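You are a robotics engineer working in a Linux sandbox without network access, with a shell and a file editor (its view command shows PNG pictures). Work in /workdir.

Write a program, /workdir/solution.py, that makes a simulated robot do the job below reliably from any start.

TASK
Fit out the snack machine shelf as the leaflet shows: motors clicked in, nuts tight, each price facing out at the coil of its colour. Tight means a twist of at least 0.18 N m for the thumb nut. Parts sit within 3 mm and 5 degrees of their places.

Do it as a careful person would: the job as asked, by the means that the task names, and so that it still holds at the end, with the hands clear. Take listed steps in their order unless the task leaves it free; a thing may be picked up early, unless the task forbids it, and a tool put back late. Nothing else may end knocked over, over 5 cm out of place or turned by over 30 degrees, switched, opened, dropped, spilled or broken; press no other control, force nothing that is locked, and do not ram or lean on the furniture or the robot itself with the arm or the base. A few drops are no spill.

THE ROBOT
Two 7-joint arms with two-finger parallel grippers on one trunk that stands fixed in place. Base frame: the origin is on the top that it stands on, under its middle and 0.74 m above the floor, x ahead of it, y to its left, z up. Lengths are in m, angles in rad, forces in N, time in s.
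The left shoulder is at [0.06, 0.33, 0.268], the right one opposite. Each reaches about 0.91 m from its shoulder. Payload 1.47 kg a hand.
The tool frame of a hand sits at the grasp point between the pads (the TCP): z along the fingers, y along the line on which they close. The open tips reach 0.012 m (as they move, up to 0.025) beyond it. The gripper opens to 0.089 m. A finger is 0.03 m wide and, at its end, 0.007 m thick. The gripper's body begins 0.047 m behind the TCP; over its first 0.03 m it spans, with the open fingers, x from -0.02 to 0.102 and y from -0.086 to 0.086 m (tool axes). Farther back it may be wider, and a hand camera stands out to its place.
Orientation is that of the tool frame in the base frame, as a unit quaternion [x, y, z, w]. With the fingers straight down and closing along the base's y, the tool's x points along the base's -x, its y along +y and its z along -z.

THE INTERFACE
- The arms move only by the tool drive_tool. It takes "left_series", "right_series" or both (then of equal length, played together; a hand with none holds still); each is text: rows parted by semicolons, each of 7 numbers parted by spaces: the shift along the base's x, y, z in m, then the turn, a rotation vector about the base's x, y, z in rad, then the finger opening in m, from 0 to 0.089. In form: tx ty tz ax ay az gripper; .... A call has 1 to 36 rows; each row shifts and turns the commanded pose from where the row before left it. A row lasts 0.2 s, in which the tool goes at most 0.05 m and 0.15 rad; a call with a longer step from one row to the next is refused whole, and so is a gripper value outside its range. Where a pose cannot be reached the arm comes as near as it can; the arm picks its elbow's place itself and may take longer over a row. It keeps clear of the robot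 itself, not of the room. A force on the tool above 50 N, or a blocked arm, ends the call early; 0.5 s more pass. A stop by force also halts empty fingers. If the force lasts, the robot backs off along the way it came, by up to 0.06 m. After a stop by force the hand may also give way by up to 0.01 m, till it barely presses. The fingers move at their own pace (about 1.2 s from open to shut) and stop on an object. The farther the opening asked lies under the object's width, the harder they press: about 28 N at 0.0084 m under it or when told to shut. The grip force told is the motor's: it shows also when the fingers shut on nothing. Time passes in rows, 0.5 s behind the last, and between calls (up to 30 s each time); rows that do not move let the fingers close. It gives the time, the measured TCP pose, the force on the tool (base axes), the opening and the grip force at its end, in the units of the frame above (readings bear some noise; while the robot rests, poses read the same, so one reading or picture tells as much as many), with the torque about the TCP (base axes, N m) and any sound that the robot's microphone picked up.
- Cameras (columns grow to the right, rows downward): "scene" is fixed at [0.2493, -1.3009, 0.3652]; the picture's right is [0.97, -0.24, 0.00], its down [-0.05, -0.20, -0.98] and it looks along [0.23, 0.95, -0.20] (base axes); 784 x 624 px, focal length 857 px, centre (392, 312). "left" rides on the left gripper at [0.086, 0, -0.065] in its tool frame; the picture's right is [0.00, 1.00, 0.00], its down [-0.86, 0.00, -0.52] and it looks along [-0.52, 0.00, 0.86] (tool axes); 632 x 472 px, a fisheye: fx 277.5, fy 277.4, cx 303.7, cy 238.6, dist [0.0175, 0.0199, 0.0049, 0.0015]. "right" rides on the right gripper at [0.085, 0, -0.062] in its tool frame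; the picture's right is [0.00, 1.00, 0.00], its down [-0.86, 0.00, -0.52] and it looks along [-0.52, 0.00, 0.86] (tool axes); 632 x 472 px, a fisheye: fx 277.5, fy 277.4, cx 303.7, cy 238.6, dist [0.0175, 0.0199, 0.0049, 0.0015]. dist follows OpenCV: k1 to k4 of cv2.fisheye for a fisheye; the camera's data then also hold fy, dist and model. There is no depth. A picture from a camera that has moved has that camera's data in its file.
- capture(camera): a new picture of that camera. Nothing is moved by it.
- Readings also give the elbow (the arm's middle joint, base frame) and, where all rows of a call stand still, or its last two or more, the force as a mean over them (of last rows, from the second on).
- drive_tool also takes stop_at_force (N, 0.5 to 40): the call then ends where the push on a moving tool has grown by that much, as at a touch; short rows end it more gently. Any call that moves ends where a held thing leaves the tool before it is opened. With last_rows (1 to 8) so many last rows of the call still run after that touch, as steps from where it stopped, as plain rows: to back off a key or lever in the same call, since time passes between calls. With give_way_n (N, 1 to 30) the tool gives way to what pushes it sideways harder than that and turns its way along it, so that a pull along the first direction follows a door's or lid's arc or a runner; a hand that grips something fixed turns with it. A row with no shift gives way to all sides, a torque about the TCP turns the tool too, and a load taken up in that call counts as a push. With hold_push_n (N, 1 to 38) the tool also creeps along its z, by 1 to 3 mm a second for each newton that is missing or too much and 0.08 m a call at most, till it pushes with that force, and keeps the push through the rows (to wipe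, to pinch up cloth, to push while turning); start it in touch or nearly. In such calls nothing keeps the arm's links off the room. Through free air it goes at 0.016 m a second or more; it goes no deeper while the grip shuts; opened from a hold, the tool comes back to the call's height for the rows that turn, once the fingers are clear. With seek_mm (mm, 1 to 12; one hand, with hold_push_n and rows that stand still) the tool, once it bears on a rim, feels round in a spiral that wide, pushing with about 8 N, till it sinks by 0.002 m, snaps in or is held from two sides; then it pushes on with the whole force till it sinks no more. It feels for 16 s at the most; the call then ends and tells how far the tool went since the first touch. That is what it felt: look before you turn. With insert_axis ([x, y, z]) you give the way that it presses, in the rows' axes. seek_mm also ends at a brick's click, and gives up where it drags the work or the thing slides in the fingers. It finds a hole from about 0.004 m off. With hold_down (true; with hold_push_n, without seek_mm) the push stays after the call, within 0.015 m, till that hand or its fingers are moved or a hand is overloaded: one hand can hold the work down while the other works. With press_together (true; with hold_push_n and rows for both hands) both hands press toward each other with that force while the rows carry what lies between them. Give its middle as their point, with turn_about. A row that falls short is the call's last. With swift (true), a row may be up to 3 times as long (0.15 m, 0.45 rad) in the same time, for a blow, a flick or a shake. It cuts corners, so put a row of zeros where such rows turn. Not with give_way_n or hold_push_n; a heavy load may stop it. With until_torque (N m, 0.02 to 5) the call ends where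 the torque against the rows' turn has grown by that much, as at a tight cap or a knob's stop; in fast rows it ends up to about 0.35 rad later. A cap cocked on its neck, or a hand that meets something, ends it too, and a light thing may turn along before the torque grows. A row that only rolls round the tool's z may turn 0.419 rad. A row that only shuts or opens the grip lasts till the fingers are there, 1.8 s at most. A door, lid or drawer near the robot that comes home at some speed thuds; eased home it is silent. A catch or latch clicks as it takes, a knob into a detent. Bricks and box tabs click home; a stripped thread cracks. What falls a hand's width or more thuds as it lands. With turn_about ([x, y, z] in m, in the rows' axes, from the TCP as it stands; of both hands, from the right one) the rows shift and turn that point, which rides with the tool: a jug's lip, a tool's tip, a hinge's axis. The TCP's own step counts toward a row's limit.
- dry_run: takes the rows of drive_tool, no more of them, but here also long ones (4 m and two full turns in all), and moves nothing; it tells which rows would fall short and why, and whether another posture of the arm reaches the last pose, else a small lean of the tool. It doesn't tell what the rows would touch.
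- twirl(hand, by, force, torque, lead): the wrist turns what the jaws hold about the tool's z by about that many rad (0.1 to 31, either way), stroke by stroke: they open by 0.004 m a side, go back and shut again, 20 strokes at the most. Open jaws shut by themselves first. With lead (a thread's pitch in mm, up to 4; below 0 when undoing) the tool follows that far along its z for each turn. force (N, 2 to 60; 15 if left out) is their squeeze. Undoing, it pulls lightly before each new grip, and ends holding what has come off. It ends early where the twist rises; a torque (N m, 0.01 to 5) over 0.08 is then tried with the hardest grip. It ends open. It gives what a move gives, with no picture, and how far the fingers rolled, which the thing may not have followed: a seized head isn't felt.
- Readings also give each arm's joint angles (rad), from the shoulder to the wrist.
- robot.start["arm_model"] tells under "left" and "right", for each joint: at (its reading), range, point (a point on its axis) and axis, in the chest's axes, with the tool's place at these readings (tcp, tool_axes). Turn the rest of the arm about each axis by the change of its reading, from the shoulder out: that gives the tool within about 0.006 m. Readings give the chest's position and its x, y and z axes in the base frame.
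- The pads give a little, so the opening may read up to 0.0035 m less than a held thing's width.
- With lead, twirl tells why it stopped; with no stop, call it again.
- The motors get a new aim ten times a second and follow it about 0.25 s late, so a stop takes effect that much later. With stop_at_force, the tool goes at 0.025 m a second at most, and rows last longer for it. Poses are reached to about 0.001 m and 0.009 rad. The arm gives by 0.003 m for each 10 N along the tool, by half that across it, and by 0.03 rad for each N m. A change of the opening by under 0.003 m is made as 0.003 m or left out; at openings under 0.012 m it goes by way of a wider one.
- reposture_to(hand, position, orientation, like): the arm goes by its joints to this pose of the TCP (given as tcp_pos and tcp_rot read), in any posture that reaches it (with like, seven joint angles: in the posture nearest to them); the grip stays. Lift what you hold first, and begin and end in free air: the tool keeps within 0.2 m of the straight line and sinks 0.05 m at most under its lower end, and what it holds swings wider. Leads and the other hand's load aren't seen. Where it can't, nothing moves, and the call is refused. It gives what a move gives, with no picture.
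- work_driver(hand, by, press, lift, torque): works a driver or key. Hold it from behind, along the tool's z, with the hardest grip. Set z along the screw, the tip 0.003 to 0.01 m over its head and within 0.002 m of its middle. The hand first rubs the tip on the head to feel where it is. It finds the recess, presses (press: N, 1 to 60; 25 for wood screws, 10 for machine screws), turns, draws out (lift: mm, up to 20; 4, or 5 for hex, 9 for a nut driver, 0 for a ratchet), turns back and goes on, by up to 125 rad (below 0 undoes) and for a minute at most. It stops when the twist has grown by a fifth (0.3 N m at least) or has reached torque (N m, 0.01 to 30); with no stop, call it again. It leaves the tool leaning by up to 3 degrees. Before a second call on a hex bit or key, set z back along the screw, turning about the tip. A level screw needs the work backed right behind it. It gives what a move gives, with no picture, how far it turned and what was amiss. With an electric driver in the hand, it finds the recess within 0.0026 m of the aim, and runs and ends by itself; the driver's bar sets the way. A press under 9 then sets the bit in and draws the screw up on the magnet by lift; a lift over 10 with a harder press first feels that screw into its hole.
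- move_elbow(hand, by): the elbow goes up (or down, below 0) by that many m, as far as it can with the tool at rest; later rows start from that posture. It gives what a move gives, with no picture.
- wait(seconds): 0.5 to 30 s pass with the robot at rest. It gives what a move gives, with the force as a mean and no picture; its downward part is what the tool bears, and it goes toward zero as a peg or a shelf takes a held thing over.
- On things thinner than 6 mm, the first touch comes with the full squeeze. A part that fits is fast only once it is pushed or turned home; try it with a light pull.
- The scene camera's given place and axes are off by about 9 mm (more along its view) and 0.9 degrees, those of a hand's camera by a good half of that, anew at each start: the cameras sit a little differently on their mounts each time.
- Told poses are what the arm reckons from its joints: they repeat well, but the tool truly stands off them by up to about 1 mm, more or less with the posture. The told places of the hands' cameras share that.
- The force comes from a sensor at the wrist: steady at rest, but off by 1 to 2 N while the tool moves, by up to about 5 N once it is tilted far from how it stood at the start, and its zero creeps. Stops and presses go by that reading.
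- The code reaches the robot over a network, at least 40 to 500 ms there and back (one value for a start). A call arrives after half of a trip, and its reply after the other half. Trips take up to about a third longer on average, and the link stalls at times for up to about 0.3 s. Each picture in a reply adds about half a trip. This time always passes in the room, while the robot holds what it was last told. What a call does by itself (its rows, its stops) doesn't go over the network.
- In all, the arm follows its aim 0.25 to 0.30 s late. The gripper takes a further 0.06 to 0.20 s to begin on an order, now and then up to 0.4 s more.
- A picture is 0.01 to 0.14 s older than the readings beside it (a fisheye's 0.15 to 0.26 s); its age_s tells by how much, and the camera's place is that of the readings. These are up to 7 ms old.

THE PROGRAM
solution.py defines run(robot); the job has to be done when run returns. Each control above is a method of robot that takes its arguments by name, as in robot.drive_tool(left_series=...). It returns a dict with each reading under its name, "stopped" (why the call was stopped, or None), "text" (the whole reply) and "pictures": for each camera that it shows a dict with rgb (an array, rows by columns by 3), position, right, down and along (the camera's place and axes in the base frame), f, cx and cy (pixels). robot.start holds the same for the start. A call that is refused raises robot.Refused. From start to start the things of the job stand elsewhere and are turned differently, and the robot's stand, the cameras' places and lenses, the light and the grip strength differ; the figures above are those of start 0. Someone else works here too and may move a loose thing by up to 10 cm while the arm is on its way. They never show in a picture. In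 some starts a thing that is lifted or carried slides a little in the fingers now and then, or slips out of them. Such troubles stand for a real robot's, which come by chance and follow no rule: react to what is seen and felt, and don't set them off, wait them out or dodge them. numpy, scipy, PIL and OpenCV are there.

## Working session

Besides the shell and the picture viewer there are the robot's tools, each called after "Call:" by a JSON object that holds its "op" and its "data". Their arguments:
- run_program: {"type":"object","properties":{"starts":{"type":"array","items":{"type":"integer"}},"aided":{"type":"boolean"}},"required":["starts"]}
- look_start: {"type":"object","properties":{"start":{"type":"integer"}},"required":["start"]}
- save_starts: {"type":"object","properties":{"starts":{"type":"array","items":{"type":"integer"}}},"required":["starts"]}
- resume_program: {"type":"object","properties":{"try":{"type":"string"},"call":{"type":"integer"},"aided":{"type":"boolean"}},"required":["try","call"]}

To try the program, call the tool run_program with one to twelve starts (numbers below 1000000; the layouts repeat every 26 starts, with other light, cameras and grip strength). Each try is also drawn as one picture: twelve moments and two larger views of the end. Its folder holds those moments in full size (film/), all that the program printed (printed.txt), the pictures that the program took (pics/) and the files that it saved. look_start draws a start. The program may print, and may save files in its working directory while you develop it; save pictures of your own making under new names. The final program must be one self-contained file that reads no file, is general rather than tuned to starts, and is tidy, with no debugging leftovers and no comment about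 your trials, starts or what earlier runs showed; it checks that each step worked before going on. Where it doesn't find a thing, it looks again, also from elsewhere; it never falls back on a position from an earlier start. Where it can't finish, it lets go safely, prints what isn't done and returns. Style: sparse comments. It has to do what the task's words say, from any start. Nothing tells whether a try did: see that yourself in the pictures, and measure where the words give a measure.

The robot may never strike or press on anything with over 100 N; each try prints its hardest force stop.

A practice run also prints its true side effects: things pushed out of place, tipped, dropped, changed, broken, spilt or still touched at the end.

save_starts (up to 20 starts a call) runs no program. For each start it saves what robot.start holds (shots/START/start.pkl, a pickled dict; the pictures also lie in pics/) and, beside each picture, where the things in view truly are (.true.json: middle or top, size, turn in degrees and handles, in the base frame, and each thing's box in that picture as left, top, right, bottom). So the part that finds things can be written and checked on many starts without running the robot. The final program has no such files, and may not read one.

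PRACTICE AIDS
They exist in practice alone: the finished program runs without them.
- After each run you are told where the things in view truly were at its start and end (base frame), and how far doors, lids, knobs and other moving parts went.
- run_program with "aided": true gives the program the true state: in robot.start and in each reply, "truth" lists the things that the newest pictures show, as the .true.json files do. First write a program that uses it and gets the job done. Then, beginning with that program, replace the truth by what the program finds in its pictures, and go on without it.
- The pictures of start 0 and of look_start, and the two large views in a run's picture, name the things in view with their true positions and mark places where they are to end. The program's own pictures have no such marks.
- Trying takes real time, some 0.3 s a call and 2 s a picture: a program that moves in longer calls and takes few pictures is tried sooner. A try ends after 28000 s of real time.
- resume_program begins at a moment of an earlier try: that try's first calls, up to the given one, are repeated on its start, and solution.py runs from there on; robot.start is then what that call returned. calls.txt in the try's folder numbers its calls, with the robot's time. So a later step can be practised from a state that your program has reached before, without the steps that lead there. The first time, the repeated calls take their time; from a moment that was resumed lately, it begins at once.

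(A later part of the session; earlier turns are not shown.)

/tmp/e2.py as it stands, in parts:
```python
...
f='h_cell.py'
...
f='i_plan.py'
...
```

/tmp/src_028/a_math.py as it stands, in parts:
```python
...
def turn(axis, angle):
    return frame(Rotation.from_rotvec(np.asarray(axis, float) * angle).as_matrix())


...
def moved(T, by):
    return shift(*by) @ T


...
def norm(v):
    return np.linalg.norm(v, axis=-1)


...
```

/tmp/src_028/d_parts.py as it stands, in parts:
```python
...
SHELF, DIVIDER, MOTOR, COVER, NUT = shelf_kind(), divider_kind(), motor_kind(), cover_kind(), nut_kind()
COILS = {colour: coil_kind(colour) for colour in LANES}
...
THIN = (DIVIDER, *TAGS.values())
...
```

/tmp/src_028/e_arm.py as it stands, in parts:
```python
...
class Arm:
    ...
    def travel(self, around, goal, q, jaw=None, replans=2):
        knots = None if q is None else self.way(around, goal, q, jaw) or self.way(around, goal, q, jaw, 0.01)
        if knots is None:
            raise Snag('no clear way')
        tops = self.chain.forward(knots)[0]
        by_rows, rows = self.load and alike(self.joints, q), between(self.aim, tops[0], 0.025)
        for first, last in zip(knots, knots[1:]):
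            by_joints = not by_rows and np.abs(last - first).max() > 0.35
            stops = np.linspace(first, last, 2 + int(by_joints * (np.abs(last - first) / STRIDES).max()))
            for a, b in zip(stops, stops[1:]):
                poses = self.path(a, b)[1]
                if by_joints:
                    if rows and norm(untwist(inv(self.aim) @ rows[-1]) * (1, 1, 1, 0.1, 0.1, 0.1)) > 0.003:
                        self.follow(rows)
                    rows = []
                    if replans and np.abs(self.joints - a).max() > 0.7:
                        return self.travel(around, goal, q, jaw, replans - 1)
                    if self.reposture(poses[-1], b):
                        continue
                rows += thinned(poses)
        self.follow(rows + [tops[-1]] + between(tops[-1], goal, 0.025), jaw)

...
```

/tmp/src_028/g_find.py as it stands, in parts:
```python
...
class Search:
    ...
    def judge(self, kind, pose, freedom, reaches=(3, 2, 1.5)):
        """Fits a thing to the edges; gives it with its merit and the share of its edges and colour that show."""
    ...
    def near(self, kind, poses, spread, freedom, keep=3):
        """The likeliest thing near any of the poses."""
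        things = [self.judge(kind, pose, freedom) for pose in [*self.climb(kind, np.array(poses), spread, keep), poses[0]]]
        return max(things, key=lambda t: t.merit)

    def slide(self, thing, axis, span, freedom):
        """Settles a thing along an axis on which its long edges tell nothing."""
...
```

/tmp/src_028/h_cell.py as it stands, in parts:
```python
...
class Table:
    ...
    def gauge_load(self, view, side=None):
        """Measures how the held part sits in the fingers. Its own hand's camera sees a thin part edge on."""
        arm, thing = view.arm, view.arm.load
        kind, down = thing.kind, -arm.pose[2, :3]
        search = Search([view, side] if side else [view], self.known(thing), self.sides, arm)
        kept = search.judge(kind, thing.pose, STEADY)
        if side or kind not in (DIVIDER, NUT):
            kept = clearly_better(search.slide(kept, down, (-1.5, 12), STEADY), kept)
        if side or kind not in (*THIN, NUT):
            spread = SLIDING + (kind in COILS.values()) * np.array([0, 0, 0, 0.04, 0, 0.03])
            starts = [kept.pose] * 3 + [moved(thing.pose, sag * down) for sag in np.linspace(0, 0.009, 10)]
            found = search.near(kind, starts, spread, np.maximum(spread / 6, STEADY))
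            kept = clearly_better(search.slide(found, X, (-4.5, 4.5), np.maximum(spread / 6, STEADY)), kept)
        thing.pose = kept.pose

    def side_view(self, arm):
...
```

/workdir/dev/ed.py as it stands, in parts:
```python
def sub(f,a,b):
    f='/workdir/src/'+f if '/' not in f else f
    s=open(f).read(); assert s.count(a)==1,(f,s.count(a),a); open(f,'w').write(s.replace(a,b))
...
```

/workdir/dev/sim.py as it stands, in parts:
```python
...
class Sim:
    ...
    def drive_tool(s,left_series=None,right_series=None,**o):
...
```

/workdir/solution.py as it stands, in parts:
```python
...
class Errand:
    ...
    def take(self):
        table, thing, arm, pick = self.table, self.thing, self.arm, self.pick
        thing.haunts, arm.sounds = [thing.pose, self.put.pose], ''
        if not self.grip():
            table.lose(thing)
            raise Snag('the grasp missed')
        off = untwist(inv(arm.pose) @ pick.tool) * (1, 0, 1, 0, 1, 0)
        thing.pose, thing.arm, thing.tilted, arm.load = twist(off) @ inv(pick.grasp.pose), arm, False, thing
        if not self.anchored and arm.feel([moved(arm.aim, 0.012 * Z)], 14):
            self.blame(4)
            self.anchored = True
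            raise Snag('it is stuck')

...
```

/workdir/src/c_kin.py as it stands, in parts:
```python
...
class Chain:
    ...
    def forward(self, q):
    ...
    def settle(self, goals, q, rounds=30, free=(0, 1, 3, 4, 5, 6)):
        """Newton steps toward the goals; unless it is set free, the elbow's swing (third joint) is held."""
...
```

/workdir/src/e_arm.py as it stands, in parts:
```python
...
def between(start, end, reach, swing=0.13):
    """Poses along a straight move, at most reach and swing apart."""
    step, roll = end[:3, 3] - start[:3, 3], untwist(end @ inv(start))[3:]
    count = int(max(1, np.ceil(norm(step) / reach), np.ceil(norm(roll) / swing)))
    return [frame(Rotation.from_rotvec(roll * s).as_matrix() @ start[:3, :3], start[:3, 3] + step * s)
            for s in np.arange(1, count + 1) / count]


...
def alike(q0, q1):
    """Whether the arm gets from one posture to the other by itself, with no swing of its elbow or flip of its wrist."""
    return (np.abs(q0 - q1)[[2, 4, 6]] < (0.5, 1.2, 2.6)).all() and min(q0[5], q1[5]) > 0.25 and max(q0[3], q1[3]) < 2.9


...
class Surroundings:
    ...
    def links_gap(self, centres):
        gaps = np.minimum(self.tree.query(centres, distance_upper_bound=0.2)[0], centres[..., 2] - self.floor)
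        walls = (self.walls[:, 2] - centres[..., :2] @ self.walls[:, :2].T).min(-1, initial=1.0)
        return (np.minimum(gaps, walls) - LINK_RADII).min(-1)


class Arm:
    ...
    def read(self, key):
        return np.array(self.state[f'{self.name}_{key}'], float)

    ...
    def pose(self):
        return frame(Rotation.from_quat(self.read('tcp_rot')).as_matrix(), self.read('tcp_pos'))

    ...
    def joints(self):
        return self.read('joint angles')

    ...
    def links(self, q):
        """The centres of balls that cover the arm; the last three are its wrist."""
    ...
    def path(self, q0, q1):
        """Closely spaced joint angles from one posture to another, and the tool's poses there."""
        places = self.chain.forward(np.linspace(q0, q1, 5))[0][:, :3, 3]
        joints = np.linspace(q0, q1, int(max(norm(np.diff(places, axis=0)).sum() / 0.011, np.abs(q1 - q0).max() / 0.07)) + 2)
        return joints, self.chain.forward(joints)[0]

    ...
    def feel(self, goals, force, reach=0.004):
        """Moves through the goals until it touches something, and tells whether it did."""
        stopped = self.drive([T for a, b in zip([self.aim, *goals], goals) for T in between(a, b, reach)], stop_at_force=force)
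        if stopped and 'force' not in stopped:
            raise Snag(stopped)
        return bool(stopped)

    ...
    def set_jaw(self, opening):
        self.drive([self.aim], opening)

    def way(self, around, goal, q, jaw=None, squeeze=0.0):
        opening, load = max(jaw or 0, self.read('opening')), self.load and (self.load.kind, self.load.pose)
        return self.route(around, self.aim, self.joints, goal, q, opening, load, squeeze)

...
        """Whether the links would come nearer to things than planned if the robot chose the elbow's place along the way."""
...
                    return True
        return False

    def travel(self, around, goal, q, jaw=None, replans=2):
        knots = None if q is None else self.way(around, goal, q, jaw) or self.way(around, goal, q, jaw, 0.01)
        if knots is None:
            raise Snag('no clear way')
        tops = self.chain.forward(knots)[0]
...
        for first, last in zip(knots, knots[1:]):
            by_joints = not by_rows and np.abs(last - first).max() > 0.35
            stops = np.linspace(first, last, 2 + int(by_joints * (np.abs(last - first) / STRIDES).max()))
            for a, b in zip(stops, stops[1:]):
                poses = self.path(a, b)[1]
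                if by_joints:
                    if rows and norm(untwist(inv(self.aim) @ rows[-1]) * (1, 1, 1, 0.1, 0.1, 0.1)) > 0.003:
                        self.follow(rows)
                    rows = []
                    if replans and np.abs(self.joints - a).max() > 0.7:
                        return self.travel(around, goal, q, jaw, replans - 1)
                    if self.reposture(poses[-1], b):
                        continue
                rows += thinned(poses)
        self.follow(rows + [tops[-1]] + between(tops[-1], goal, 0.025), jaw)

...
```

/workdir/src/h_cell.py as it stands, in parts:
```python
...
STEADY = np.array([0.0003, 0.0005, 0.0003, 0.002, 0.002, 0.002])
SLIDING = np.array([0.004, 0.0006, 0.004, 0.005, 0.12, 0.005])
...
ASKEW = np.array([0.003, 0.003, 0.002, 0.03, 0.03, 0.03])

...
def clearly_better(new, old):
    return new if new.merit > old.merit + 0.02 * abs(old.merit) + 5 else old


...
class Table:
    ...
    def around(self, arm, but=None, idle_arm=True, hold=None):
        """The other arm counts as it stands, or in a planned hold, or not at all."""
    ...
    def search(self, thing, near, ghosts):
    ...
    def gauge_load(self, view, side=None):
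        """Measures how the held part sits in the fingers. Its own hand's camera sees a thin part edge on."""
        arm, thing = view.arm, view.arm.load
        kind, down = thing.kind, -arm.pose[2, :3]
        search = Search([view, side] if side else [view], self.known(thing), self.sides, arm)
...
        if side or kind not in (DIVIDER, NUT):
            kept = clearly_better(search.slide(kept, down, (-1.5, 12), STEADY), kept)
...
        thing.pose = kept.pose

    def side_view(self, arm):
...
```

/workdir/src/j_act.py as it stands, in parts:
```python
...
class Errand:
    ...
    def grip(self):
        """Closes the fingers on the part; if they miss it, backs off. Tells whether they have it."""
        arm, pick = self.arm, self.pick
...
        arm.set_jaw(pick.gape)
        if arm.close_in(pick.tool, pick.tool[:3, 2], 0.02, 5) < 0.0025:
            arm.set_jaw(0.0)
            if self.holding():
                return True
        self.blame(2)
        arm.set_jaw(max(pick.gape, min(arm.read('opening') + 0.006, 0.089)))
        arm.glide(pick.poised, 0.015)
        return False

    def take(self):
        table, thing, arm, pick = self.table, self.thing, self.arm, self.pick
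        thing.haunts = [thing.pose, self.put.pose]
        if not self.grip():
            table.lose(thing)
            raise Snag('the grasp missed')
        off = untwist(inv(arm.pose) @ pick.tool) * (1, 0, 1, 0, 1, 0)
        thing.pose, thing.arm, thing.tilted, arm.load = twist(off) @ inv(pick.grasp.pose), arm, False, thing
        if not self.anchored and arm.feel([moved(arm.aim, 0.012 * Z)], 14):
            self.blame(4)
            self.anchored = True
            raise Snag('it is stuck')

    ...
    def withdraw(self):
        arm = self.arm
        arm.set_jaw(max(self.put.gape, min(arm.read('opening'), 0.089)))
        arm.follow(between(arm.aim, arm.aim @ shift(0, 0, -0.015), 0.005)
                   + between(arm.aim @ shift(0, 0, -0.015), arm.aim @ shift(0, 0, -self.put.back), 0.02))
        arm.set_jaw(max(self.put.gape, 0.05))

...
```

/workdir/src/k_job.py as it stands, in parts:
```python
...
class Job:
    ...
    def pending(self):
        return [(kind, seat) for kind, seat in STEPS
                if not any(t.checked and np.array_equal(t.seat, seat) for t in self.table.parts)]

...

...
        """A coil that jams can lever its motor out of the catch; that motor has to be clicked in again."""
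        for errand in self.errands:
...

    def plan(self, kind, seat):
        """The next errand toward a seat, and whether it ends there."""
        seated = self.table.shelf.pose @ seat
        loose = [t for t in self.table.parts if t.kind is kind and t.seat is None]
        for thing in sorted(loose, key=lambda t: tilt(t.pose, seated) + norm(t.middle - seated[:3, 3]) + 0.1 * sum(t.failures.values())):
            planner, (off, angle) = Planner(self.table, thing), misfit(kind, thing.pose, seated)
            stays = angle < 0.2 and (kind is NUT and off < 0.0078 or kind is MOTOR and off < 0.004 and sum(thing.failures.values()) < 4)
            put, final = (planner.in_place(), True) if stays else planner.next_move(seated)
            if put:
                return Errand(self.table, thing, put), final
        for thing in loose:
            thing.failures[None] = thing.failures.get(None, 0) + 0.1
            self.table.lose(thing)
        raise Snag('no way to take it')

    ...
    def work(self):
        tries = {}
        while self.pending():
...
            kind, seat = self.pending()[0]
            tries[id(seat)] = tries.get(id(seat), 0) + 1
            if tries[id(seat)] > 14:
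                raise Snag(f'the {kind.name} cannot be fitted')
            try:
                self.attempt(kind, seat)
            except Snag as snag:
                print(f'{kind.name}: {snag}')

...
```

```bash
cd /workdir; cat > /tmp/e1.py <<'E'
exec(open('/workdir/dev/ed.py').read())
sub('j_act.py',"""        thing.haunts, arm.sounds = [thing.pose, self.put.pose], ''
""","""        thing.haunts = [thing.pose, self.put.pose]
""")
sub('j_act.py',"""        arm, pick = self.arm, self.pick
        arm.set_jaw(pick.gape)
""","""        arm, pick = self.arm, self.pick
        arm.sounds = ''
        arm.set_jaw(pick.gape)
""")
sub('k_job.py',"""    def plan(self, kind, seat):
""","""    def heed_pops(self):
        \"\"\"A coil that jams can lever its motor out of the catch; that motor has to be clicked in again.\"\"\"
        for errand in self.errands:
            if errand.kind in COILS.values() and 'pop' in errand.arm.sounds:
                motor = min((t for t in self.table.parts if t.kind is MOTOR), key=lambda t: norm(t.middle - errand.put.pose[:3, 3]))
                motor.seat, motor.checked, motor.failures, errand.arm.sounds = None, False, {}, ''

    def plan(self, kind, seat):
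""")
sub('k_job.py',"""        while self.pending():
            kind, seat""","""        while self.pending():
            self.heed_pops()
            kind, seat""")
sub('h_cell.py',"""        kept = search.judge(kind, thing.pose, STEADY)
        if side or kind not in (DIVIDER, NUT):
            kept = clearly_better(search.slide(kept, down, (-1.5, 12), STEADY), kept)
        if side or kind not in (*THIN, NUT):
            spread = SLIDING + (kind in COILS.values()) * np.array([0, 0, 0, 0.04, 0, 0.03])
            starts = [kept.pose] * 3 + [moved(thing.pose, sag * down) for sag in np.linspace(0, 0.009, 10)]
            found = search.near(kind, starts, spread, np.maximum(spread / 6, STEADY))
            kept = clearly_better(search.slide(found, X, (-4.5, 4.5), np.maximum(spread / 6, STEADY)), kept)
        thing.pose = kept.pose
""","""        kept, sagged = search.judge(kind, thing.pose, STEADY), [moved(thing.pose, sag * down) for sag in np.linspace(0, 0.009, 10)]
        if side or kind not in (DIVIDER, NUT):
            kept = clearly_better(search.slide(kept, down, (-1.5, 12), STEADY), kept)
        if kind in COILS.values():
            dips = [search.judge(kind, turn(X, dip) @ T, DANGLING, (5, 4, 3, 2, 1.5)) for T in sagged[::3] for dip in np.linspace(-0.07, 0.07, 5)]
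            kept = clearly_better(search.slide(max(dips, key=lambda t: t.merit), X, (-4.5, 4.5), DANGLING), kept)
        elif side or kind not in (*THIN, NUT):
            freedom = np.maximum(SLIDING / 6, STEADY)
            found = search.near(kind, [kept.pose] * 3 + sagged, SLIDING, freedom)
            kept = clearly_better(search.slide(found, X, (-4.5, 4.5), freedom), kept)
        thing.pose = kept.pose
""")
sub('h_cell.py',"""ASKEW =""","""DANGLING = np.array([0.002, 0.0005, 0.002, 0.03, 0.01, 0.03])
ASKEW =""")
sub('e_arm.py',"""    def travel(self, around, goal, q, jaw=None, replans=2):
""","""    def strays(self, around, knots):
        \"\"\"Whether the links would come nearer to things than planned if the robot chose the elbow's place along the way.\"\"\"
        q = self.chain.settle(self.chain.forward(knots[0])[0], self.joints[None], 30, range(7))[0]
        for a, b in zip(knots, knots[1:]):
            for planned, T in zip(*self.path(a, b)):
                q = self.chain.settle(T[None], q, 2, range(7))[0]
                if around.links_gap(self.links(q))[0] < min(0.03, around.links_gap(self.links(planned))[0] - 0.005):
                    return True
        return False

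    def travel(self, around, goal, q, jaw=None, replans=2):
""")
sub('e_arm.py',"""        by_rows, rows = self.load and alike(self.joints, q), between(self.aim, tops[0], 0.025)
""","""        by_rows = self.load and alike(self.joints, q) and not self.strays(around, knots)
        rows = between(self.aim, tops[0], 0.025)
""")
E
python /tmp/e1.py; cat dev/mk.sh dev/build.sh; grep -n "def pstr" dev/z_dev.py
```

```text
#!/bin/bash
cd /workdir; cat src/[a-y]_*.py dev/z_dev.py > solution.py
[ -n "$1" ] && echo "RESUME = '/workdir/$1'" >> solution.py
python3 -m py_compile solution.py
#!/bin/bash
cd /workdir; cat "$@" > solution.py; python3 -m py_compile solution.py
70:def pstr(T): return '%s r%s' % (np.round(T[:3, 3] * 1000, 1).tolist(), np.round(np.degrees(Rotation.from_matrix(T[:3, :3]).as_rotvec()), 1).tolist())
```

```bash
cd /workdir; cat runs/029_start106/solution.py | head -30; cat runs/029_start106/printed.txt | head -20; tail -3 runs/029_start106/calls.txt; ls runs/028_start106/pics | sed -n 55,75p | tr '\n' ' '; cat dev/ptile.py
```

```text
import pickle
def run(robot):
    s = {k: v for k, v in robot.start.items() if k != 'pictures'}
    pickle.dump(s, open('state.pkl', 'wb'))
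    print({k: v for k, v in s.items() if k.startswith('left') or k in ('stopped', 'right_joint angles', 'right_tcp_pos')})
    robot.capture(camera='scene'); robot.capture(camera='left'); robot.capture(camera='right')
{'stopped': 'stopped in row 21 (left hand): the arm was blocked (forearm on something outside); the commanded pose is now the measured one', 'left_tcp_pos': [0.254, 0.0241, 0.2837], 'left_tcp_rot': [0.639, -0.637, 0.305, 0.305], 'left_wrist_force': [2.8, -1.0, -0.2], 'left_mean force': [2.89, -0.91, -0.2], 'left_moment': [0.23, 0.26, -0.33], 'left_opening': 0.0388, 'left_grip_force': 27.4, 'left_joint angles': [1.351, -1.007, -0.586, 2.911, 0.169, 0.436, -0.874], 'left_elbow': [0.0399, 0.555, 0.4611], 'right_tcp_pos': [0.244, -0.5137, 0.3305], 'right_joint angles': [-0.78, -0.754, -0.002, 2.377, -0.003, 1.517, 1.304], "left joints allow a turn about the tool's z of": [3.142, -4.538]}
344 695.0 s capture
345 695.3 s capture
346 695.6 s capture
210_right.json 210_right.png 219_right.json 219_right.png 235_right.json 235_right.png 247_right.json 247_right.png 272_right.json 272_right.png 277_left.json 277_left.png 292_right.json 292_right.png 296_left.json 296_left.png 311_right.json 311_right.png 315_left.json 315_left.png 330_right.json import sys,cv2,numpy as np,glob,json
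t=[]
for a in sys.argv[1:]:
    if ':' in a: run,a=a.split(':')
    f=glob.glob(f'/workdir/runs/{run}/pics/{int(a):03d}_*.png')[0]
    im=cv2.imread(f); j=json.load(open(f[:-4]+'.json')); print(f[-14:],np.round(j['position'],3),np.round(j['along'],2),np.round(j['right'],2))
    cv2.putText(im,f[-13:-4],(5,20),0,.6,(0,0,255),2); t.append(im)
n=3 if len(t)>4 else 2
while len(t)%n: t.append(t[0]*0)
cv2.imwrite('/workdir/v/a.png',np.vstack([np.hstack(t[i:i+n]) for i in range(0,len(t),n)]))
```

```bash
cd /workdir; cat > solution.py <<'E'
import numpy as np
def show(robot,tag):
    for cam in ('left','scene'):
        r=robot.capture(camera=cam)
        for t in r.get('truth') or []:
            if 'motor' in t['name'] or 'shelf' in t['name']: print(tag,cam,{k:v for k,v in t.items() if k not in('box',)})
def run(robot):
    s=robot.start; print({k:v for k,v in s.items() if k.startswith('left') or k in('stopped','heard')})
    show(robot,'before')
    op=0.0
    for i in range(9):
        r=robot.drive_tool(left_series='0 0 -0.002 0 0 0 0; 0 0 0 0 0 0 0; 0 0 0 0 0 0 0')
        print(i,r['left_tcp_pos'],r['left_wrist_force'],r['left_moment'],r['left_opening'],r.get('heard'),r['stopped'])
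        if r.get('heard') or r['left_wrist_force'][2]>38: break
    show(robot,'after')
E
```

```text
(no output)
```

Call:
{"op": "resume_program", "data": {"try": "028_start106", "call": 243, "aided": true}}

```text
start 106: the program ran to its end; ended at 514 s after 13 calls; force stops 0; side effects: vend motor0 is still touched; picture: runs/030_start106/film.png
truly, at the start (base frame, m): snack machine shelf middle [0.388, -0.215, 0.039], turned -96.0 degrees; lane divider middle [0.491, 0.297, 0.036], turned -104.0 degrees; lane divider middle [0.48, 0.254, 0.036], turned -104.0 degrees; red snack coil middle [0.402, 0.06, 0.028], turned -88.0 degrees; red price tag middle [0.385, -0.521, 0.021], turned -113.0 degrees; yellow snack coil middle [0.455, 0.153, 0.028], turned -81.0 degrees; yellow price tag middle [0.283, -0.479, 0.021], turned -113.0 degrees; green snack coil middle [0.329, -0.03, 0.028], turned -94.0 degrees; green price tag middle [0.334, -0.5, 0.021], turned -113.0 degrees; motor cover middle [0.492, -0.574, 0.011], turned 110.0 degrees; coil motor middle [0.181, -0.442, 0.02], turned 167.0 degrees; coil motor middle [0.302, -0.4, 0.029], turned -76.0 degrees; coil motor middle [0.534, -0.401, 0.02], turned -68.0 degrees; thumb nut middle [0.277, -0.653, 0.008], turned -128.0 degrees; thumb nut middle [0.322, -0.597, 0.008], turned 56.0 degrees; leaflet middle [0.654, -0.137, 0.133], turned -94.0 degrees
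truly, at the end (base frame, m): snack machine shelf middle [0.388, -0.215, 0.039], turned -96.0 degrees; lane divider middle [0.366, -0.249, 0.034], turned -96.0 degrees; lane divider middle [0.373, -0.178, 0.034], turned -96.0 degrees; red snack coil middle [0.402, 0.06, 0.028], turned -88.0 degrees; red price tag middle [0.385, -0.521, 0.021], turned -113.0 degrees; yellow snack coil middle [0.455, 0.153, 0.028], turned -81.0 degrees; yellow price tag middle [0.283, -0.479, 0.021], turned -113.0 degrees; green snack coil middle [0.329, -0.03, 0.028], turned -94.0 degrees; green price tag middle [0.334, -0.5, 0.021], turned -113.0 degrees; motor cover middle [0.492, -0.574, 0.011], turned 110.0 degrees; coil motor middle [0.479, -0.298, 0.036], turned -96.0 degrees; coil motor middle [0.494, -0.154, 0.035], turned -96.0 degrees; coil motor middle [0.486, -0.226, 0.035], turned -96.0 degrees; thumb nut middle [0.277, -0.653, 0.008], turned -128.0 degrees; thumb nut middle [0.322, -0.597, 0.008], turned 56.0 degrees; leaflet middle [0.654, -0.137, 0.133], turned -94.0 degrees
057], 'yaw': -96.0, 'tilt': 0, 'foot_top_z': [0.006, 0.063]}
before scene {'name': 'coil motor', 'centre': [0.486, -0.226, 0.035], 'size': [0.04, 0.039, 0.057], 'yaw': -96.0, 'tilt': 0, 'foot_top_z': [0.006, 0.063]}
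0 [0.4856, -0.2936, 0.0803] [0.9, -0.1, 3.1] [0.11, 0.2, -0.03] 0.0239 None None
1 [0.4855, -0.2936, 0.0803] [1.1, 0.4, 5.2] [0.12, 0.17, -0.03] 0.0239 None None
2 [0.4857, -0.2936, 0.0803] [0.2, 1.0, 6.3] [0.16, 0.24, -0.03] 0.0239 None None
3 [0.4857, -0.2936, 0.0802] [0.4, 1.2, 8.5] [0.24, 0.24, -0.04] 0.0239 None None
4 [0.4857, -0.2937, 0.0802] [0.2, 1.9, 10.6] [0.28, 0.28, -0.04] 0.0239 None None
5 [0.486, -0.2938, 0.08] [0.1, 2.4, 12.5] [0.31, 0.31, -0.05] 0.0239 None None
6 [0.4865, -0.294, 0.0799] [-0.8, 3.8, 14.8] [0.36, 0.33, -0.06] 0.0239 None None
7 [0.4867, -0.2939, 0.0798] [-1.2, 3.8, 17.0] [0.32, 0.35, -0.07] 0.0239 None None
8 [0.4868, -0.2939, 0.0797] [-1.1, 4.4, 18.8] [0.38, 0.34, -0.07] 0.0239 None None
after left {'name': 'snack machine shelf', 'centre': [0.388, -0.215, 0.039], 'size': [0.222, 0.252, 0.077], 'yaw': -96.0, 'tilt': 0, 'foot_top_z': [0.0, 0.077]}
after left {'name': 'motor cover', 'centre': [0.492, -0.574, 0.011], 'size': [0.208, 0.048, 0.021], 'yaw': 110.0, 'tilt': 0, 'foot_top_z': [0.0, 0.021]}
after left {'name': 'coil motor', 'centre': [0.479, -0.298, 0.036], 'size': [0.04, 0.039, 0.057], 'yaw': -96.0, 'tilt': 0, 'foot_top_z': [0.007, 0.064]}
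after left {'name': 'coil motor', 'centre': [0.494, -0.154, 0.035], 'size': [0.04, 0.039, 0.057], 'yaw': -96.0, 'tilt': 0, 'foot_top_z': [0.006, 0.063]}
after left {'name': 'coil motor', 'centre': [0.486, -0.226, 0.035], 'size': [0.04, 0.039, 0.057], 'yaw': -96.0, 'tilt': 0, 'foot_top_z': [0.006, 0.063]}
after scene {'name': 'snack machine shelf', 'centre': [0.388, -0.215, 0.039], 'size': [0.222, 0.252, 0.077], 'yaw': -96.0, 'tilt': 0, 'foot_top_z': [0.0, 0.077]}
after scene {'name': 'motor cover', 'centre': [0.492, -0.574, 0.011], 'size': [0.208, 0.048, 0.021], 'yaw': 110.0, 'tilt': 0, 'foot_top_z': [0.0, 0.021]}
after scene {'name': 'coil motor', 'centre': [0.479, -0.298, 0.036], 'size': [0.04, 0.039, 0.057], 'yaw': -96.0, 'tilt': 0, 'foot_top_z': [0.007, 0.064]}
after scene {'name': 'coil motor', 'centre': [0.494, -0.154, 0.035], 'size': [0.04, 0.039, 0.057], 'yaw': -96.0, 'tilt': 0, 'foot_top_z': [0.006, 0.063]}
after scene {'name': 'coil motor', 'centre': [0.486, -0.226, 0.035], 'size': [0.04, 0.039, 0.057], 'yaw': -96.0, 'tilt': 0, 'foot_top_z': [0.006, 0.063]}
```

```bash
cd /workdir; python3 - <<'E'
import glob,re,math
from collections import defaultdict
D=defaultdict(list)
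for lg in sorted(glob.glob('runs/02[0-7]_*/log.txt')):
    k='';last=None;fin=False
    for l in open(lg):
        if 'ATTEMPT' in l: k=l.split(None,5)[5].strip().split()[-1]
        if 'PLAN' in l: fin=' final ' in l or 'ONWARD' in l
        m=re.search(r'\. drive (\w) .*?\[([-\d., ]+)\] F \[([-\d., ]+)\]',l)
        if m: last=(m.group(1),eval('['+m.group(2)+']'),eval('['+m.group(3)+']'),'stopped' in l)
        if 'lower short' in l and fin:
            s=float(l.split('short')[1].split()[0]); p=last[1]
            r=math.hypot(p[0]-60,p[1]-(330 if last[0]=='l' else -330))
            D[k].append((r,s,last[2][2],last[3]))
for k,v in D.items():
    print(k)
    for lo,hi in ((0,400),(400,500),(500,600),(600,700),(700,900)):
        w=[x for x in v if lo<=x[0]<hi]
        if w:
            s=sorted(x[1] for x in w); f=sorted(x[2] for x in w if not x[3])
            print('   r',lo,hi,'n',len(w),'short med %.1f 80%% %.1f'%(s[len(s)//2],s[int(.8*len(s))]),'F unstopped med',f[len(f)//2] if f else None,'stopped',sum(x[3] for x in w))
E
grep -h "'stop_at_force': \(20\|32\|40\)" runs/02[0-7]_*/log.txt | python3 -c "
import sys,re,math
for l in sys.stdin:
    m=re.search(r'drive (\w) (\d+)r .*?: (\d+)\} \[([-\d., ]+)\] F \[([-\d., ]+)\]',l); p=eval('['+m.group(4)+']')
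    r=math.hypot(p[0]-60,p[1]-(330 if m.group(1)=='l' else -330))
    print('%3d'%r,m.group(3),eval('['+m.group(5)+']')[2],'snap' if ' snap' in l else '-', (re.search(r'stopped in row (\d+)',l) or [0,'-'])[1])
" | sort -n | awk '{printf "%s | ", $0} NR%6==0{print ""}'
```

```text
divider
   r 0 400 n 16 short med 0.2 80% 0.5 F unstopped med 7.3 stopped 13
   r 400 500 n 7 short med 0.1 80% 0.1 F unstopped med 3.5 stopped 0
   r 500 600 n 30 short med 0.1 80% 0.4 F unstopped med 4.4 stopped 4
   r 600 700 n 19 short med 0.1 80% 0.6 F unstopped med 3.6 stopped 4
motor
   r 0 400 n 13 short med 2.0 80% 7.4 F unstopped med None stopped 13
   r 400 500 n 47 short med 1.6 80% 7.2 F unstopped med None stopped 47
   r 500 600 n 21 short med 1.6 80% 2.3 F unstopped med None stopped 21
   r 600 700 n 2 short med 8.8 80% 8.8 F unstopped med None stopped 2
   r 700 900 n 3 short med 1.1 80% 1.6 F unstopped med 4.6 stopped 2
coil
   r 0 400 n 43 short med 0.1 80% 0.4 F unstopped med 3.4 stopped 41
   r 400 500 n 27 short med 0.2 80% 0.5 F unstopped med 1.6 stopped 26
   r 500 600 n 6 short med -0.0 80% 0.2 F unstopped med 2.3 stopped 3
   r 600 700 n 1 short med 0.1 80% 0.1 F unstopped med None stopped 1
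cover
   r 0 400 n 4 short med 0.5 80% 0.7 F unstopped med None stopped 4
   r 400 500 n 17 short med 0.4 80% 0.6 F unstopped med 5.9 stopped 11
   r 500 600 n 4 short med 0.2 80% 0.8 F unstopped med 4.7 stopped 1
nut
   r 0 400 n 10 short med 2.3 80% 3.2 F unstopped med None stopped 10
   r 400 500 n 40 short med 0.2 80% 2.7 F unstopped med None stopped 40
   r 500 600 n 8 short med 3.1 80% 3.3 F unstopped med None stopped 8
tag
   r 0 400 n 69 short med 0.4 80% 0.8 F unstopped med 8.7 stopped 42
   r 400 500 n 7 short med 0.6 80% 0.7 F unstopped med 8.1 stopped 1
   r 500 600 n 3 short med 0.3 80% 0.4 F unstopped med 7.1 stopped 0
   r 600 700 n 1 short med 1.1 80% 1.1 F unstopped med 7.4 stopped 0
201 32 -1.5 snap 7 | 202 20 1.4 - 5 | 202 20 1.6 snap 5 | 202 20 4.3 - - | 208 20 -0.2 snap 6 | 226 20 -4.6 snap 5 | 
235 32 2.2 snap 8 | 236 20 0.9 - 5 | 264 32 -2.4 snap 8 | 265 20 0.6 - 5 | 291 20 -1.9 snap 6 | 314 20 0.4 - 6 | 
314 32 -1.7 snap 8 | 319 20 -0.3 - 5 | 319 32 -0.2 snap 8 | 320 32 1.1 snap 8 | 321 20 1.8 - 5 | 360 20 -2.3 snap 6 | 
360 20 -2.7 snap 6 | 388 20 0.1 snap 5 | 434 32 -0.6 snap 9 | 435 20 0.3 - 6 | 436 20 -1.9 snap 6 | 437 32 -1.7 snap 9 | 
438 20 0.1 - 6 | 444 20 -2.2 snap 6 | 445 20 -2.3 snap 6 | 446 20 -0.3 snap 6 | 446 32 -1.2 snap 10 | 447 20 -0.1 - 6 | 
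451 20 1.2 - 6 | 451 32 0.7 snap 9 | 452 20 -0.1 - 6 | 452 20 0.7 - 6 | 452 32 0.2 snap 9 | 452 32 0.7 snap 10 | 
454 32 -0.1 snap 10 | 455 20 1.1 - 6 | 460 20 -1.9 snap 6 | 460 20 0.3 - 6 | 460 32 2.3 snap 9 | 461 20 -2.2 snap 6 | 
461 32 0.6 snap 10 | 462 20 0.6 - 6 | 463 32 0.5 snap 9 | 464 20 0.6 - 6 | 466 20 -2.0 snap 6 | 466 20 1.4 - 6 | 
466 32 -1.3 snap 10 | 466 32 0.2 snap 9 | 467 20 1.4 - 6 | 469 20 -0.5 snap 6 | 469 32 -1.0 snap 9 | 470 20 -2.0 snap 6 | 
470 20 1.1 - 6 | 470 20 1.2 - 6 | 470 32 -1.8 snap 10 | 470 32 0.5 snap 9 | 471 20 1.0 - 6 | 471 20 1.9 - 6 | 
471 32 -0.3 snap 10 | 472 20 -0.2 snap 6 | 475 20 -1.7 snap 6 | 476 20 1.0 - 6 | 476 32 -0.8 snap 9 | 476 32 -1.8 snap 10 | 
477 20 1.2 - 6 | 477 20 1.3 - 6 | 477 32 0.8 snap 10 | 481 20 0.3 - 6 | 481 32 -0.6 snap 10 | 482 32 1.5 snap 9 | 
483 20 -1.7 snap 6 | 483 20 0.9 - 6 | 483 32 0.1 snap 10 | 485 20 20.1 - - | 487 20 1.4 - 6 | 487 32 0.6 snap 10 | 
488 20 -2.0 snap 6 | 489 20 -1.5 snap 6 | 490 20 1.2 - 6 | 490 32 0.3 snap 9 | 492 20 1.0 - 6 | 492 32 -0.6 snap 9 | 
495 20 1.9 - 6 | 495 32 1.0 snap 10 | 496 20 0.3 - 6 | 496 32 -1.7 snap 10 | 505 32 -1.4 snap 9 | 506 20 -1.8 snap 6 | 
506 20 0.9 - 6 | 506 20 1.1 - 6 | 506 20 2.4 - 6 | 506 32 -0.9 snap 9 | 506 32 -1.2 snap 10 | 506 32 0.8 snap 10 | 
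507 20 0.6 - 6 | 507 32 0.8 snap 10 | 508 20 1.0 - 6 | 510 20 0.1 snap 6 | 511 20 1.0 - 6 | 511 20 17.0 snap - | 
511 32 -1.5 snap 10 | 517 20 0.4 - 6 | 517 32 0.8 snap 10 | 518 20 0.1 snap 6 | 523 20 -2.4 snap 6 | 524 20 0.1 snap 6 | 
534 20 2.0 - 6 | 534 32 -1.2 snap 10 | 541 20 1.0 snap 6 | 545 20 1.5 - 6 | 545 32 0.7 snap 10 | 549 32 -1.4 snap 10 | 
550 20 18.3 - - | 552 20 -1.0 snap 6 | 576 20 17.7 - - | 576 32 1.1 snap 10 | 649 32 0.5 snap 10 | 650 20 17.5 - - | 
667 20 17.7 - - | 755 40 31.2 snap - | 756 20 13.5 - - | 756 20 17.4 - - | 757 32 20.4 - - | 757 32 24.9 - - | 
757 40 26.1 - - | 
```

```bash
cd /workdir; cat > /tmp/e2.py <<'E'
exec(open('/workdir/dev/ed.py').read())
sub('j_act.py',"""        arm = self.arm
        for force in (20, 32, 40):
            if 'snap' not in arm.sounds:
                arm.feel([moved(arm.aim, -force * 0.0006 * Z)], force, 0.002)
""","""        \"\"\"Presses ever harder until the catch is heard. The aim goes deep, since a stretched arm is soft.\"\"\"
        arm = self.arm
        for force in (20, 32, 40):
            if 'snap' not in arm.sounds:
                arm.feel([moved(arm.aim, -force * 0.0013 * Z)], force, 0.002)
""")
E
python /tmp/e2.py; dev/mk.sh runs/026_start75/ck0381_try07.pkl; tail -2 solution.py
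```

```text
    log('END done', DEV['job'].done, 'MB', resource.getrusage(0).ru_maxrss // 1024); checkpoint('end')
RESUME = '/workdir/runs/026_start75/ck0381_try07.pkl'
```

Call:
{"op": "resume_program", "data": {"try": "026_start75", "call": 381, "aided": true}}

```text
start 75: the program ran to its end; ended at 1373 s after 197 calls; force stops 0; side effects: none; picture: runs/031_start75/film.png
truly, at the start (base frame, m): snack machine shelf middle [0.393, -0.106, 0.039], turned -42.0 degrees; lane divider middle [-0.029, 0.177, 0.036], turned -28.0 degrees; lane divider middle [0.01, 0.156, 0.036], turned -28.0 degrees; red snack coil middle [0.181, 0.059, 0.028], turned -47.0 degrees; red price tag middle [0.54, -0.318, 0.021], turned -43.0 degrees; yellow snack coil middle [0.162, 0.157, 0.028], turned -49.0 degrees; yellow price tag middle [0.466, -0.399, 0.021], turned -43.0 degrees; green snack coil middle [0.257, 0.014, 0.028], turned -43.0 degrees; green price tag middle [0.503, -0.359, 0.021], turned -43.0 degrees; motor cover middle [0.659, -0.349, 0.011], turned 47.0 degrees; coil motor middle [0.406, -0.333, 0.02], turned 94.0 degrees; coil motor middle [0.452, -0.268, 0.029], turned -51.0 degrees; coil motor middle [0.595, -0.226, 0.02], turned -61.0 degrees; thumb nut middle [0.531, -0.435, 0.008], turned -60.0 degrees; thumb nut middle [0.601, -0.518, 0.008], turned 14.0 degrees; leaflet middle [0.582, 0.067, 0.133], turned -43.0 degrees
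truly, at the end (base frame, m): snack machine shelf middle [0.393, -0.105, 0.039], turned -42.0 degrees; lane divider middle [0.407, -0.144, 0.034], turned -42.0 degrees; lane divider middle [0.354, -0.096, 0.034], turned -42.0 degrees; red snack coil middle [0.336, -0.061, 0.034], turned -42.0 degrees; red price tag middle [0.26, -0.147, 0.026], turned -42.0 degrees; yellow snack coil middle [0.39, -0.109, 0.034], turned -42.0 degrees; yellow price tag middle [0.313, -0.194, 0.026], turned -42.0 degrees; green snack coil middle [0.443, -0.157, 0.034], turned -42.0 degrees; green price tag middle [0.367, -0.243, 0.026], turned -42.0 degrees; motor cover middle [0.463, -0.03, 0.074], turned 138.0 degrees; coil motor middle [0.513, -0.08, 0.035], turned -40.0 degrees; coil motor middle [0.406, 0.016, 0.035], turned -42.0 degrees; coil motor middle [0.459, -0.032, 0.035], turned -42.0 degrees; thumb nut middle [0.435, -0.006, 0.075], turned -73.0 degrees; thumb nut middle [0.488, -0.054, 0.075], turned 21.0 degrees; price tag holder middle [0.503, -0.359, 0.008], turned -43.0 degrees
All parts are fitted.
```

```bash
cd /workdir; awk '$1>=381 && $1<=430' runs/031_start75/log.txt | grep -v "snap \(left\|right\)" | cut -c1-200
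```

```text
381 t712 c2 ATTEMPT 6 motor
381 t712 c2 PLAN motor final pick left g1 c1.5 gape44 back85 put left g1 c1.5 gape44 back85 lift0 
382 t712 c4   . repos r 1r  [487.8, -285.9, 250.7] F [0.3, -0.3, -0.1] op 88.8   
383 t716 c4   . repos r 1r  [465.6, -439.3, 359.9] F [0.4, 0.5, 0.5] op 88.8   
384 t718 c4   . drive r 2r  [466.1, -438.3, 360.0] F [0.1, 0.2, -0.5] op 88.8   
385 t719 c4   . repos l 1r  [491.4, 97.6, 335.6] F [0.3, 0.2, 0.5] op 88.8   
386 t720 c4   . repos l 1r  [516.8, -74.2, 160.8] F [0.5, 0.1, 0.5] op 88.8   
387 t723 c4   . drive l 2r  [516.6, -75.0, 161.1] F [0.3, 0.1, 0.4] op 50.0   
389 t726 c5 refit True motor [0.0, 0.0, 2.1] [0.4 0.2 0. ] ERR [-1.0, 1.0, -2.0] yaw0 tilt 0/0
390 t726 c5   . drive l 1r  [516.6, -75.1, 161.0] F [0.2, 0.0, 0.3] op 44.0   
391 t728 c5   . drive l 16r {'stop_at_force': 5} [517.5, -74.5, 99.1] F [0.3, -0.1, 0.7] op 44.0   
392 t731 c5   . drive l 12r {'stop_at_force': 5} [517.8, -74.4, 76.3] F [0.2, -0.3, 0.8] op 44.0   
393 t734 c5   . drive l 1r  [517.7, -74.6, 76.4] F [0.1, -0.9, 1.9] op 24.0   
394 t736 c5   . drive l 13r {'stop_at_force': 20} [518.0, -74.8, 76.4] F [-0.5, 0.1, 2.2] op 24.0  stopped in row 8 (left hand): the force on the tool changed by as much as was asked; the commanded po
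395 t738 c5   . drive l 1r  [517.5, -74.4, 76.4] F [0.3, 0.0, 1.2] op 24.0   
396 t739 c5   . drive l 21r {'stop_at_force': 32} [517.6, -74.6, 75.2] F [0.1, 0.3, 1.3] op 24.0 snap stopped in row 10 (left hand): the force on the tool changed by as much as was asked; the commande
397 t741 c5   . drive l 1r  [517.6, -74.6, 75.2] F [0.2, 0.3, 0.9] op 24.0   
398 t742 c5   . drive l 1r  [517.6, -74.6, 75.1] F [0.1, -0.1, 0.6] op 44.4   
399 t743 c5   . drive l 7r  [517.5, -74.5, 159.7] F [0.2, -0.2, 0.3] op 44.4   
400 t745 c5   . drive l 1r  [517.4, -74.4, 159.5] F [0.3, -0.1, 0.8] op 50.4   
400 t746 c5 ATTEMPT 7 green coil
400 t746 c5 PLAN green coil final pick right g76 c2.4 gape12 back85 put right g76 c4.7 gape12 back85 lift76 
401 t746 c7   . repos l 1r  [525.3, 81.5, 278.3] F [0.2, -0.2, 0.8] op 50.4   
402 t750 c7   . repos l 1r  [466.2, 220.1, 360.1] F [0.3, -0.1, 0.6] op 50.4   
403 t752 c7   . drive l 2r  [465.7, 221.7, 360.1] F [0.2, -0.2, 0.7] op 50.4   
404 t753 c7   . repos r 1r  [449.5, -156.0, 162.3] F [0.1, -0.3, -0.1] op 88.8   
405 t756 c7   . drive r 2r  [448.4, -155.8, 162.3] F [0.1, 0.0, -0.2] op 50.0   
407 t759 c7 refit True green coil [0.1, -0.1, -0.0] [ 0.1  0.2 -0. ] ERR [-0.0, 1.0, -1.0] yaw-0 tilt 0/0
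408 t759 c7   . drive r 1r  [448.7, -155.8, 163.1] F [0.3, -0.1, -0.1] op 12.0   
409 t761 c7   . drive r 16r {'stop_at_force': 5} [448.6, -155.0, 101.5] F [0.6, -0.5, -0.5] op 12.0   
410 t765 c7   . drive r 12r {'stop_at_force': 5} [449.1, -156.0, 77.9] F [-0.3, -0.5, 0.2] op 12.0   
411 t768 c7   . drive r 1r  [448.6, -155.9, 77.8] F [-1.6, 1.0, 0.3] op 4.0   
412 t769 c7   . drive r 3r {'stop_at_force': 14} [448.5, -156.0, 88.9] F [-1.3, 1.6, -2.1] op 4.4   
413 t770 c7   . drive r 7r  [448.6, -150.9, 153.6] F [0.0, -0.1, -1.2] op 4.0   
415 t773 c8 gauge_load  [-0.8  1.8 -0.5] [-4.2, 0.1, 0.8] ERR [0.0, 1.0, -1.0] yaw0 tilt 4/4
415 t773 c8 gauge_shelf 0.67 [-0.3, 0.4, -0.0] r[-0.0, 0.0, -0.0] view [ 0.  0. -0.]
416 t773 c8   . drive r 1r  [448.1, -152.8, 154.2] F [0.2, -0.4, -1.1] op 4.0   
417 t775 c8   . drive r 11r {'stop_at_force': 4} [448.2, -152.0, 111.1] F [0.3, 0.3, -1.7] op 4.0   
418 t778 c8   . drive r 19r {'stop_at_force': 4} [447.9, -152.0, 78.0] F [0.6, -0.4, 0.3] op 4.4  stopped in row 19 (right hand): the force on the tool changed by as much as was asked; the commanded p
418 t783 c8 lower short 0.1 off [-0.2  0.2  0.1]
419 t783 c8   . drive r 1r  [447.9, -152.0, 77.9] F [0.0, -0.1, 0.1] op 12.0   
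420 t784 c8   . drive r 7r  [444.7, -158.1, 163.0] F [-0.6, 0.1, 0.2] op 12.0   
421 t786 c8   . drive r 1r  [444.9, -158.0, 163.0] F [-0.4, -0.1, 0.2] op 50.0   
423 t788 c8 gauge_shelf 0.72 [0.1, -0.2, 0.0] r[-0.0, 0.0, 0.0] view [-0. -0.  0.]
423 t788 c8 inspect green coil m444 l-1 e0.58 c0.75 x1037  ERR [-0.0, 1.0, -1.0] yaw-0 tilt 0/0 off [ 0.2  0.9 -0.1] [-0.0, 0.0, -0.3]
423 t788 c8 ATTEMPT 8 cover
423 t788 c9 PLAN cover final pick right g10 c1.6 gape56 back85 put right g10 c3.1 gape56 back85 lift32 
424 t788 c10   . drive l 9r  [379.8, 330.4, 439.6] F [0.2, 0.1, 0.6] op 50.4   
425 t793 c10   . repos r 1r  [567.2, -228.9, 155.9] F [0.1, -0.2, -0.1] op 50.0   
426 t794 c10   . repos r 1r  [659.3, -348.1, 119.6] F [-0.2, -0.2, -0.1] op 50.0   
427 t796 c10   . drive r 2r  [659.2, -348.0, 119.8] F [0.0, 0.1, 0.0] op 56.0   
429 t798 c10 refit True cover [0.0, -0.0, 0.1] [ 0.1 -0.1 -0. ] ERR [0.0, 1.0, -1.0] yaw0 tilt 0/0
430 t798 c10   . drive r 1r  [659.2, -348.0, 119.8] F [0.1, 0.2, -0.1] op 56.0   
```

```bash
cd /workdir; dev/mk.sh; cp -r src /tmp/src_032; tail -1 solution.py
```

```text
    log('END done', DEV['job'].done, 'MB', resource.getrusage(0).ru_maxrss // 1024); checkpoint('end')
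```

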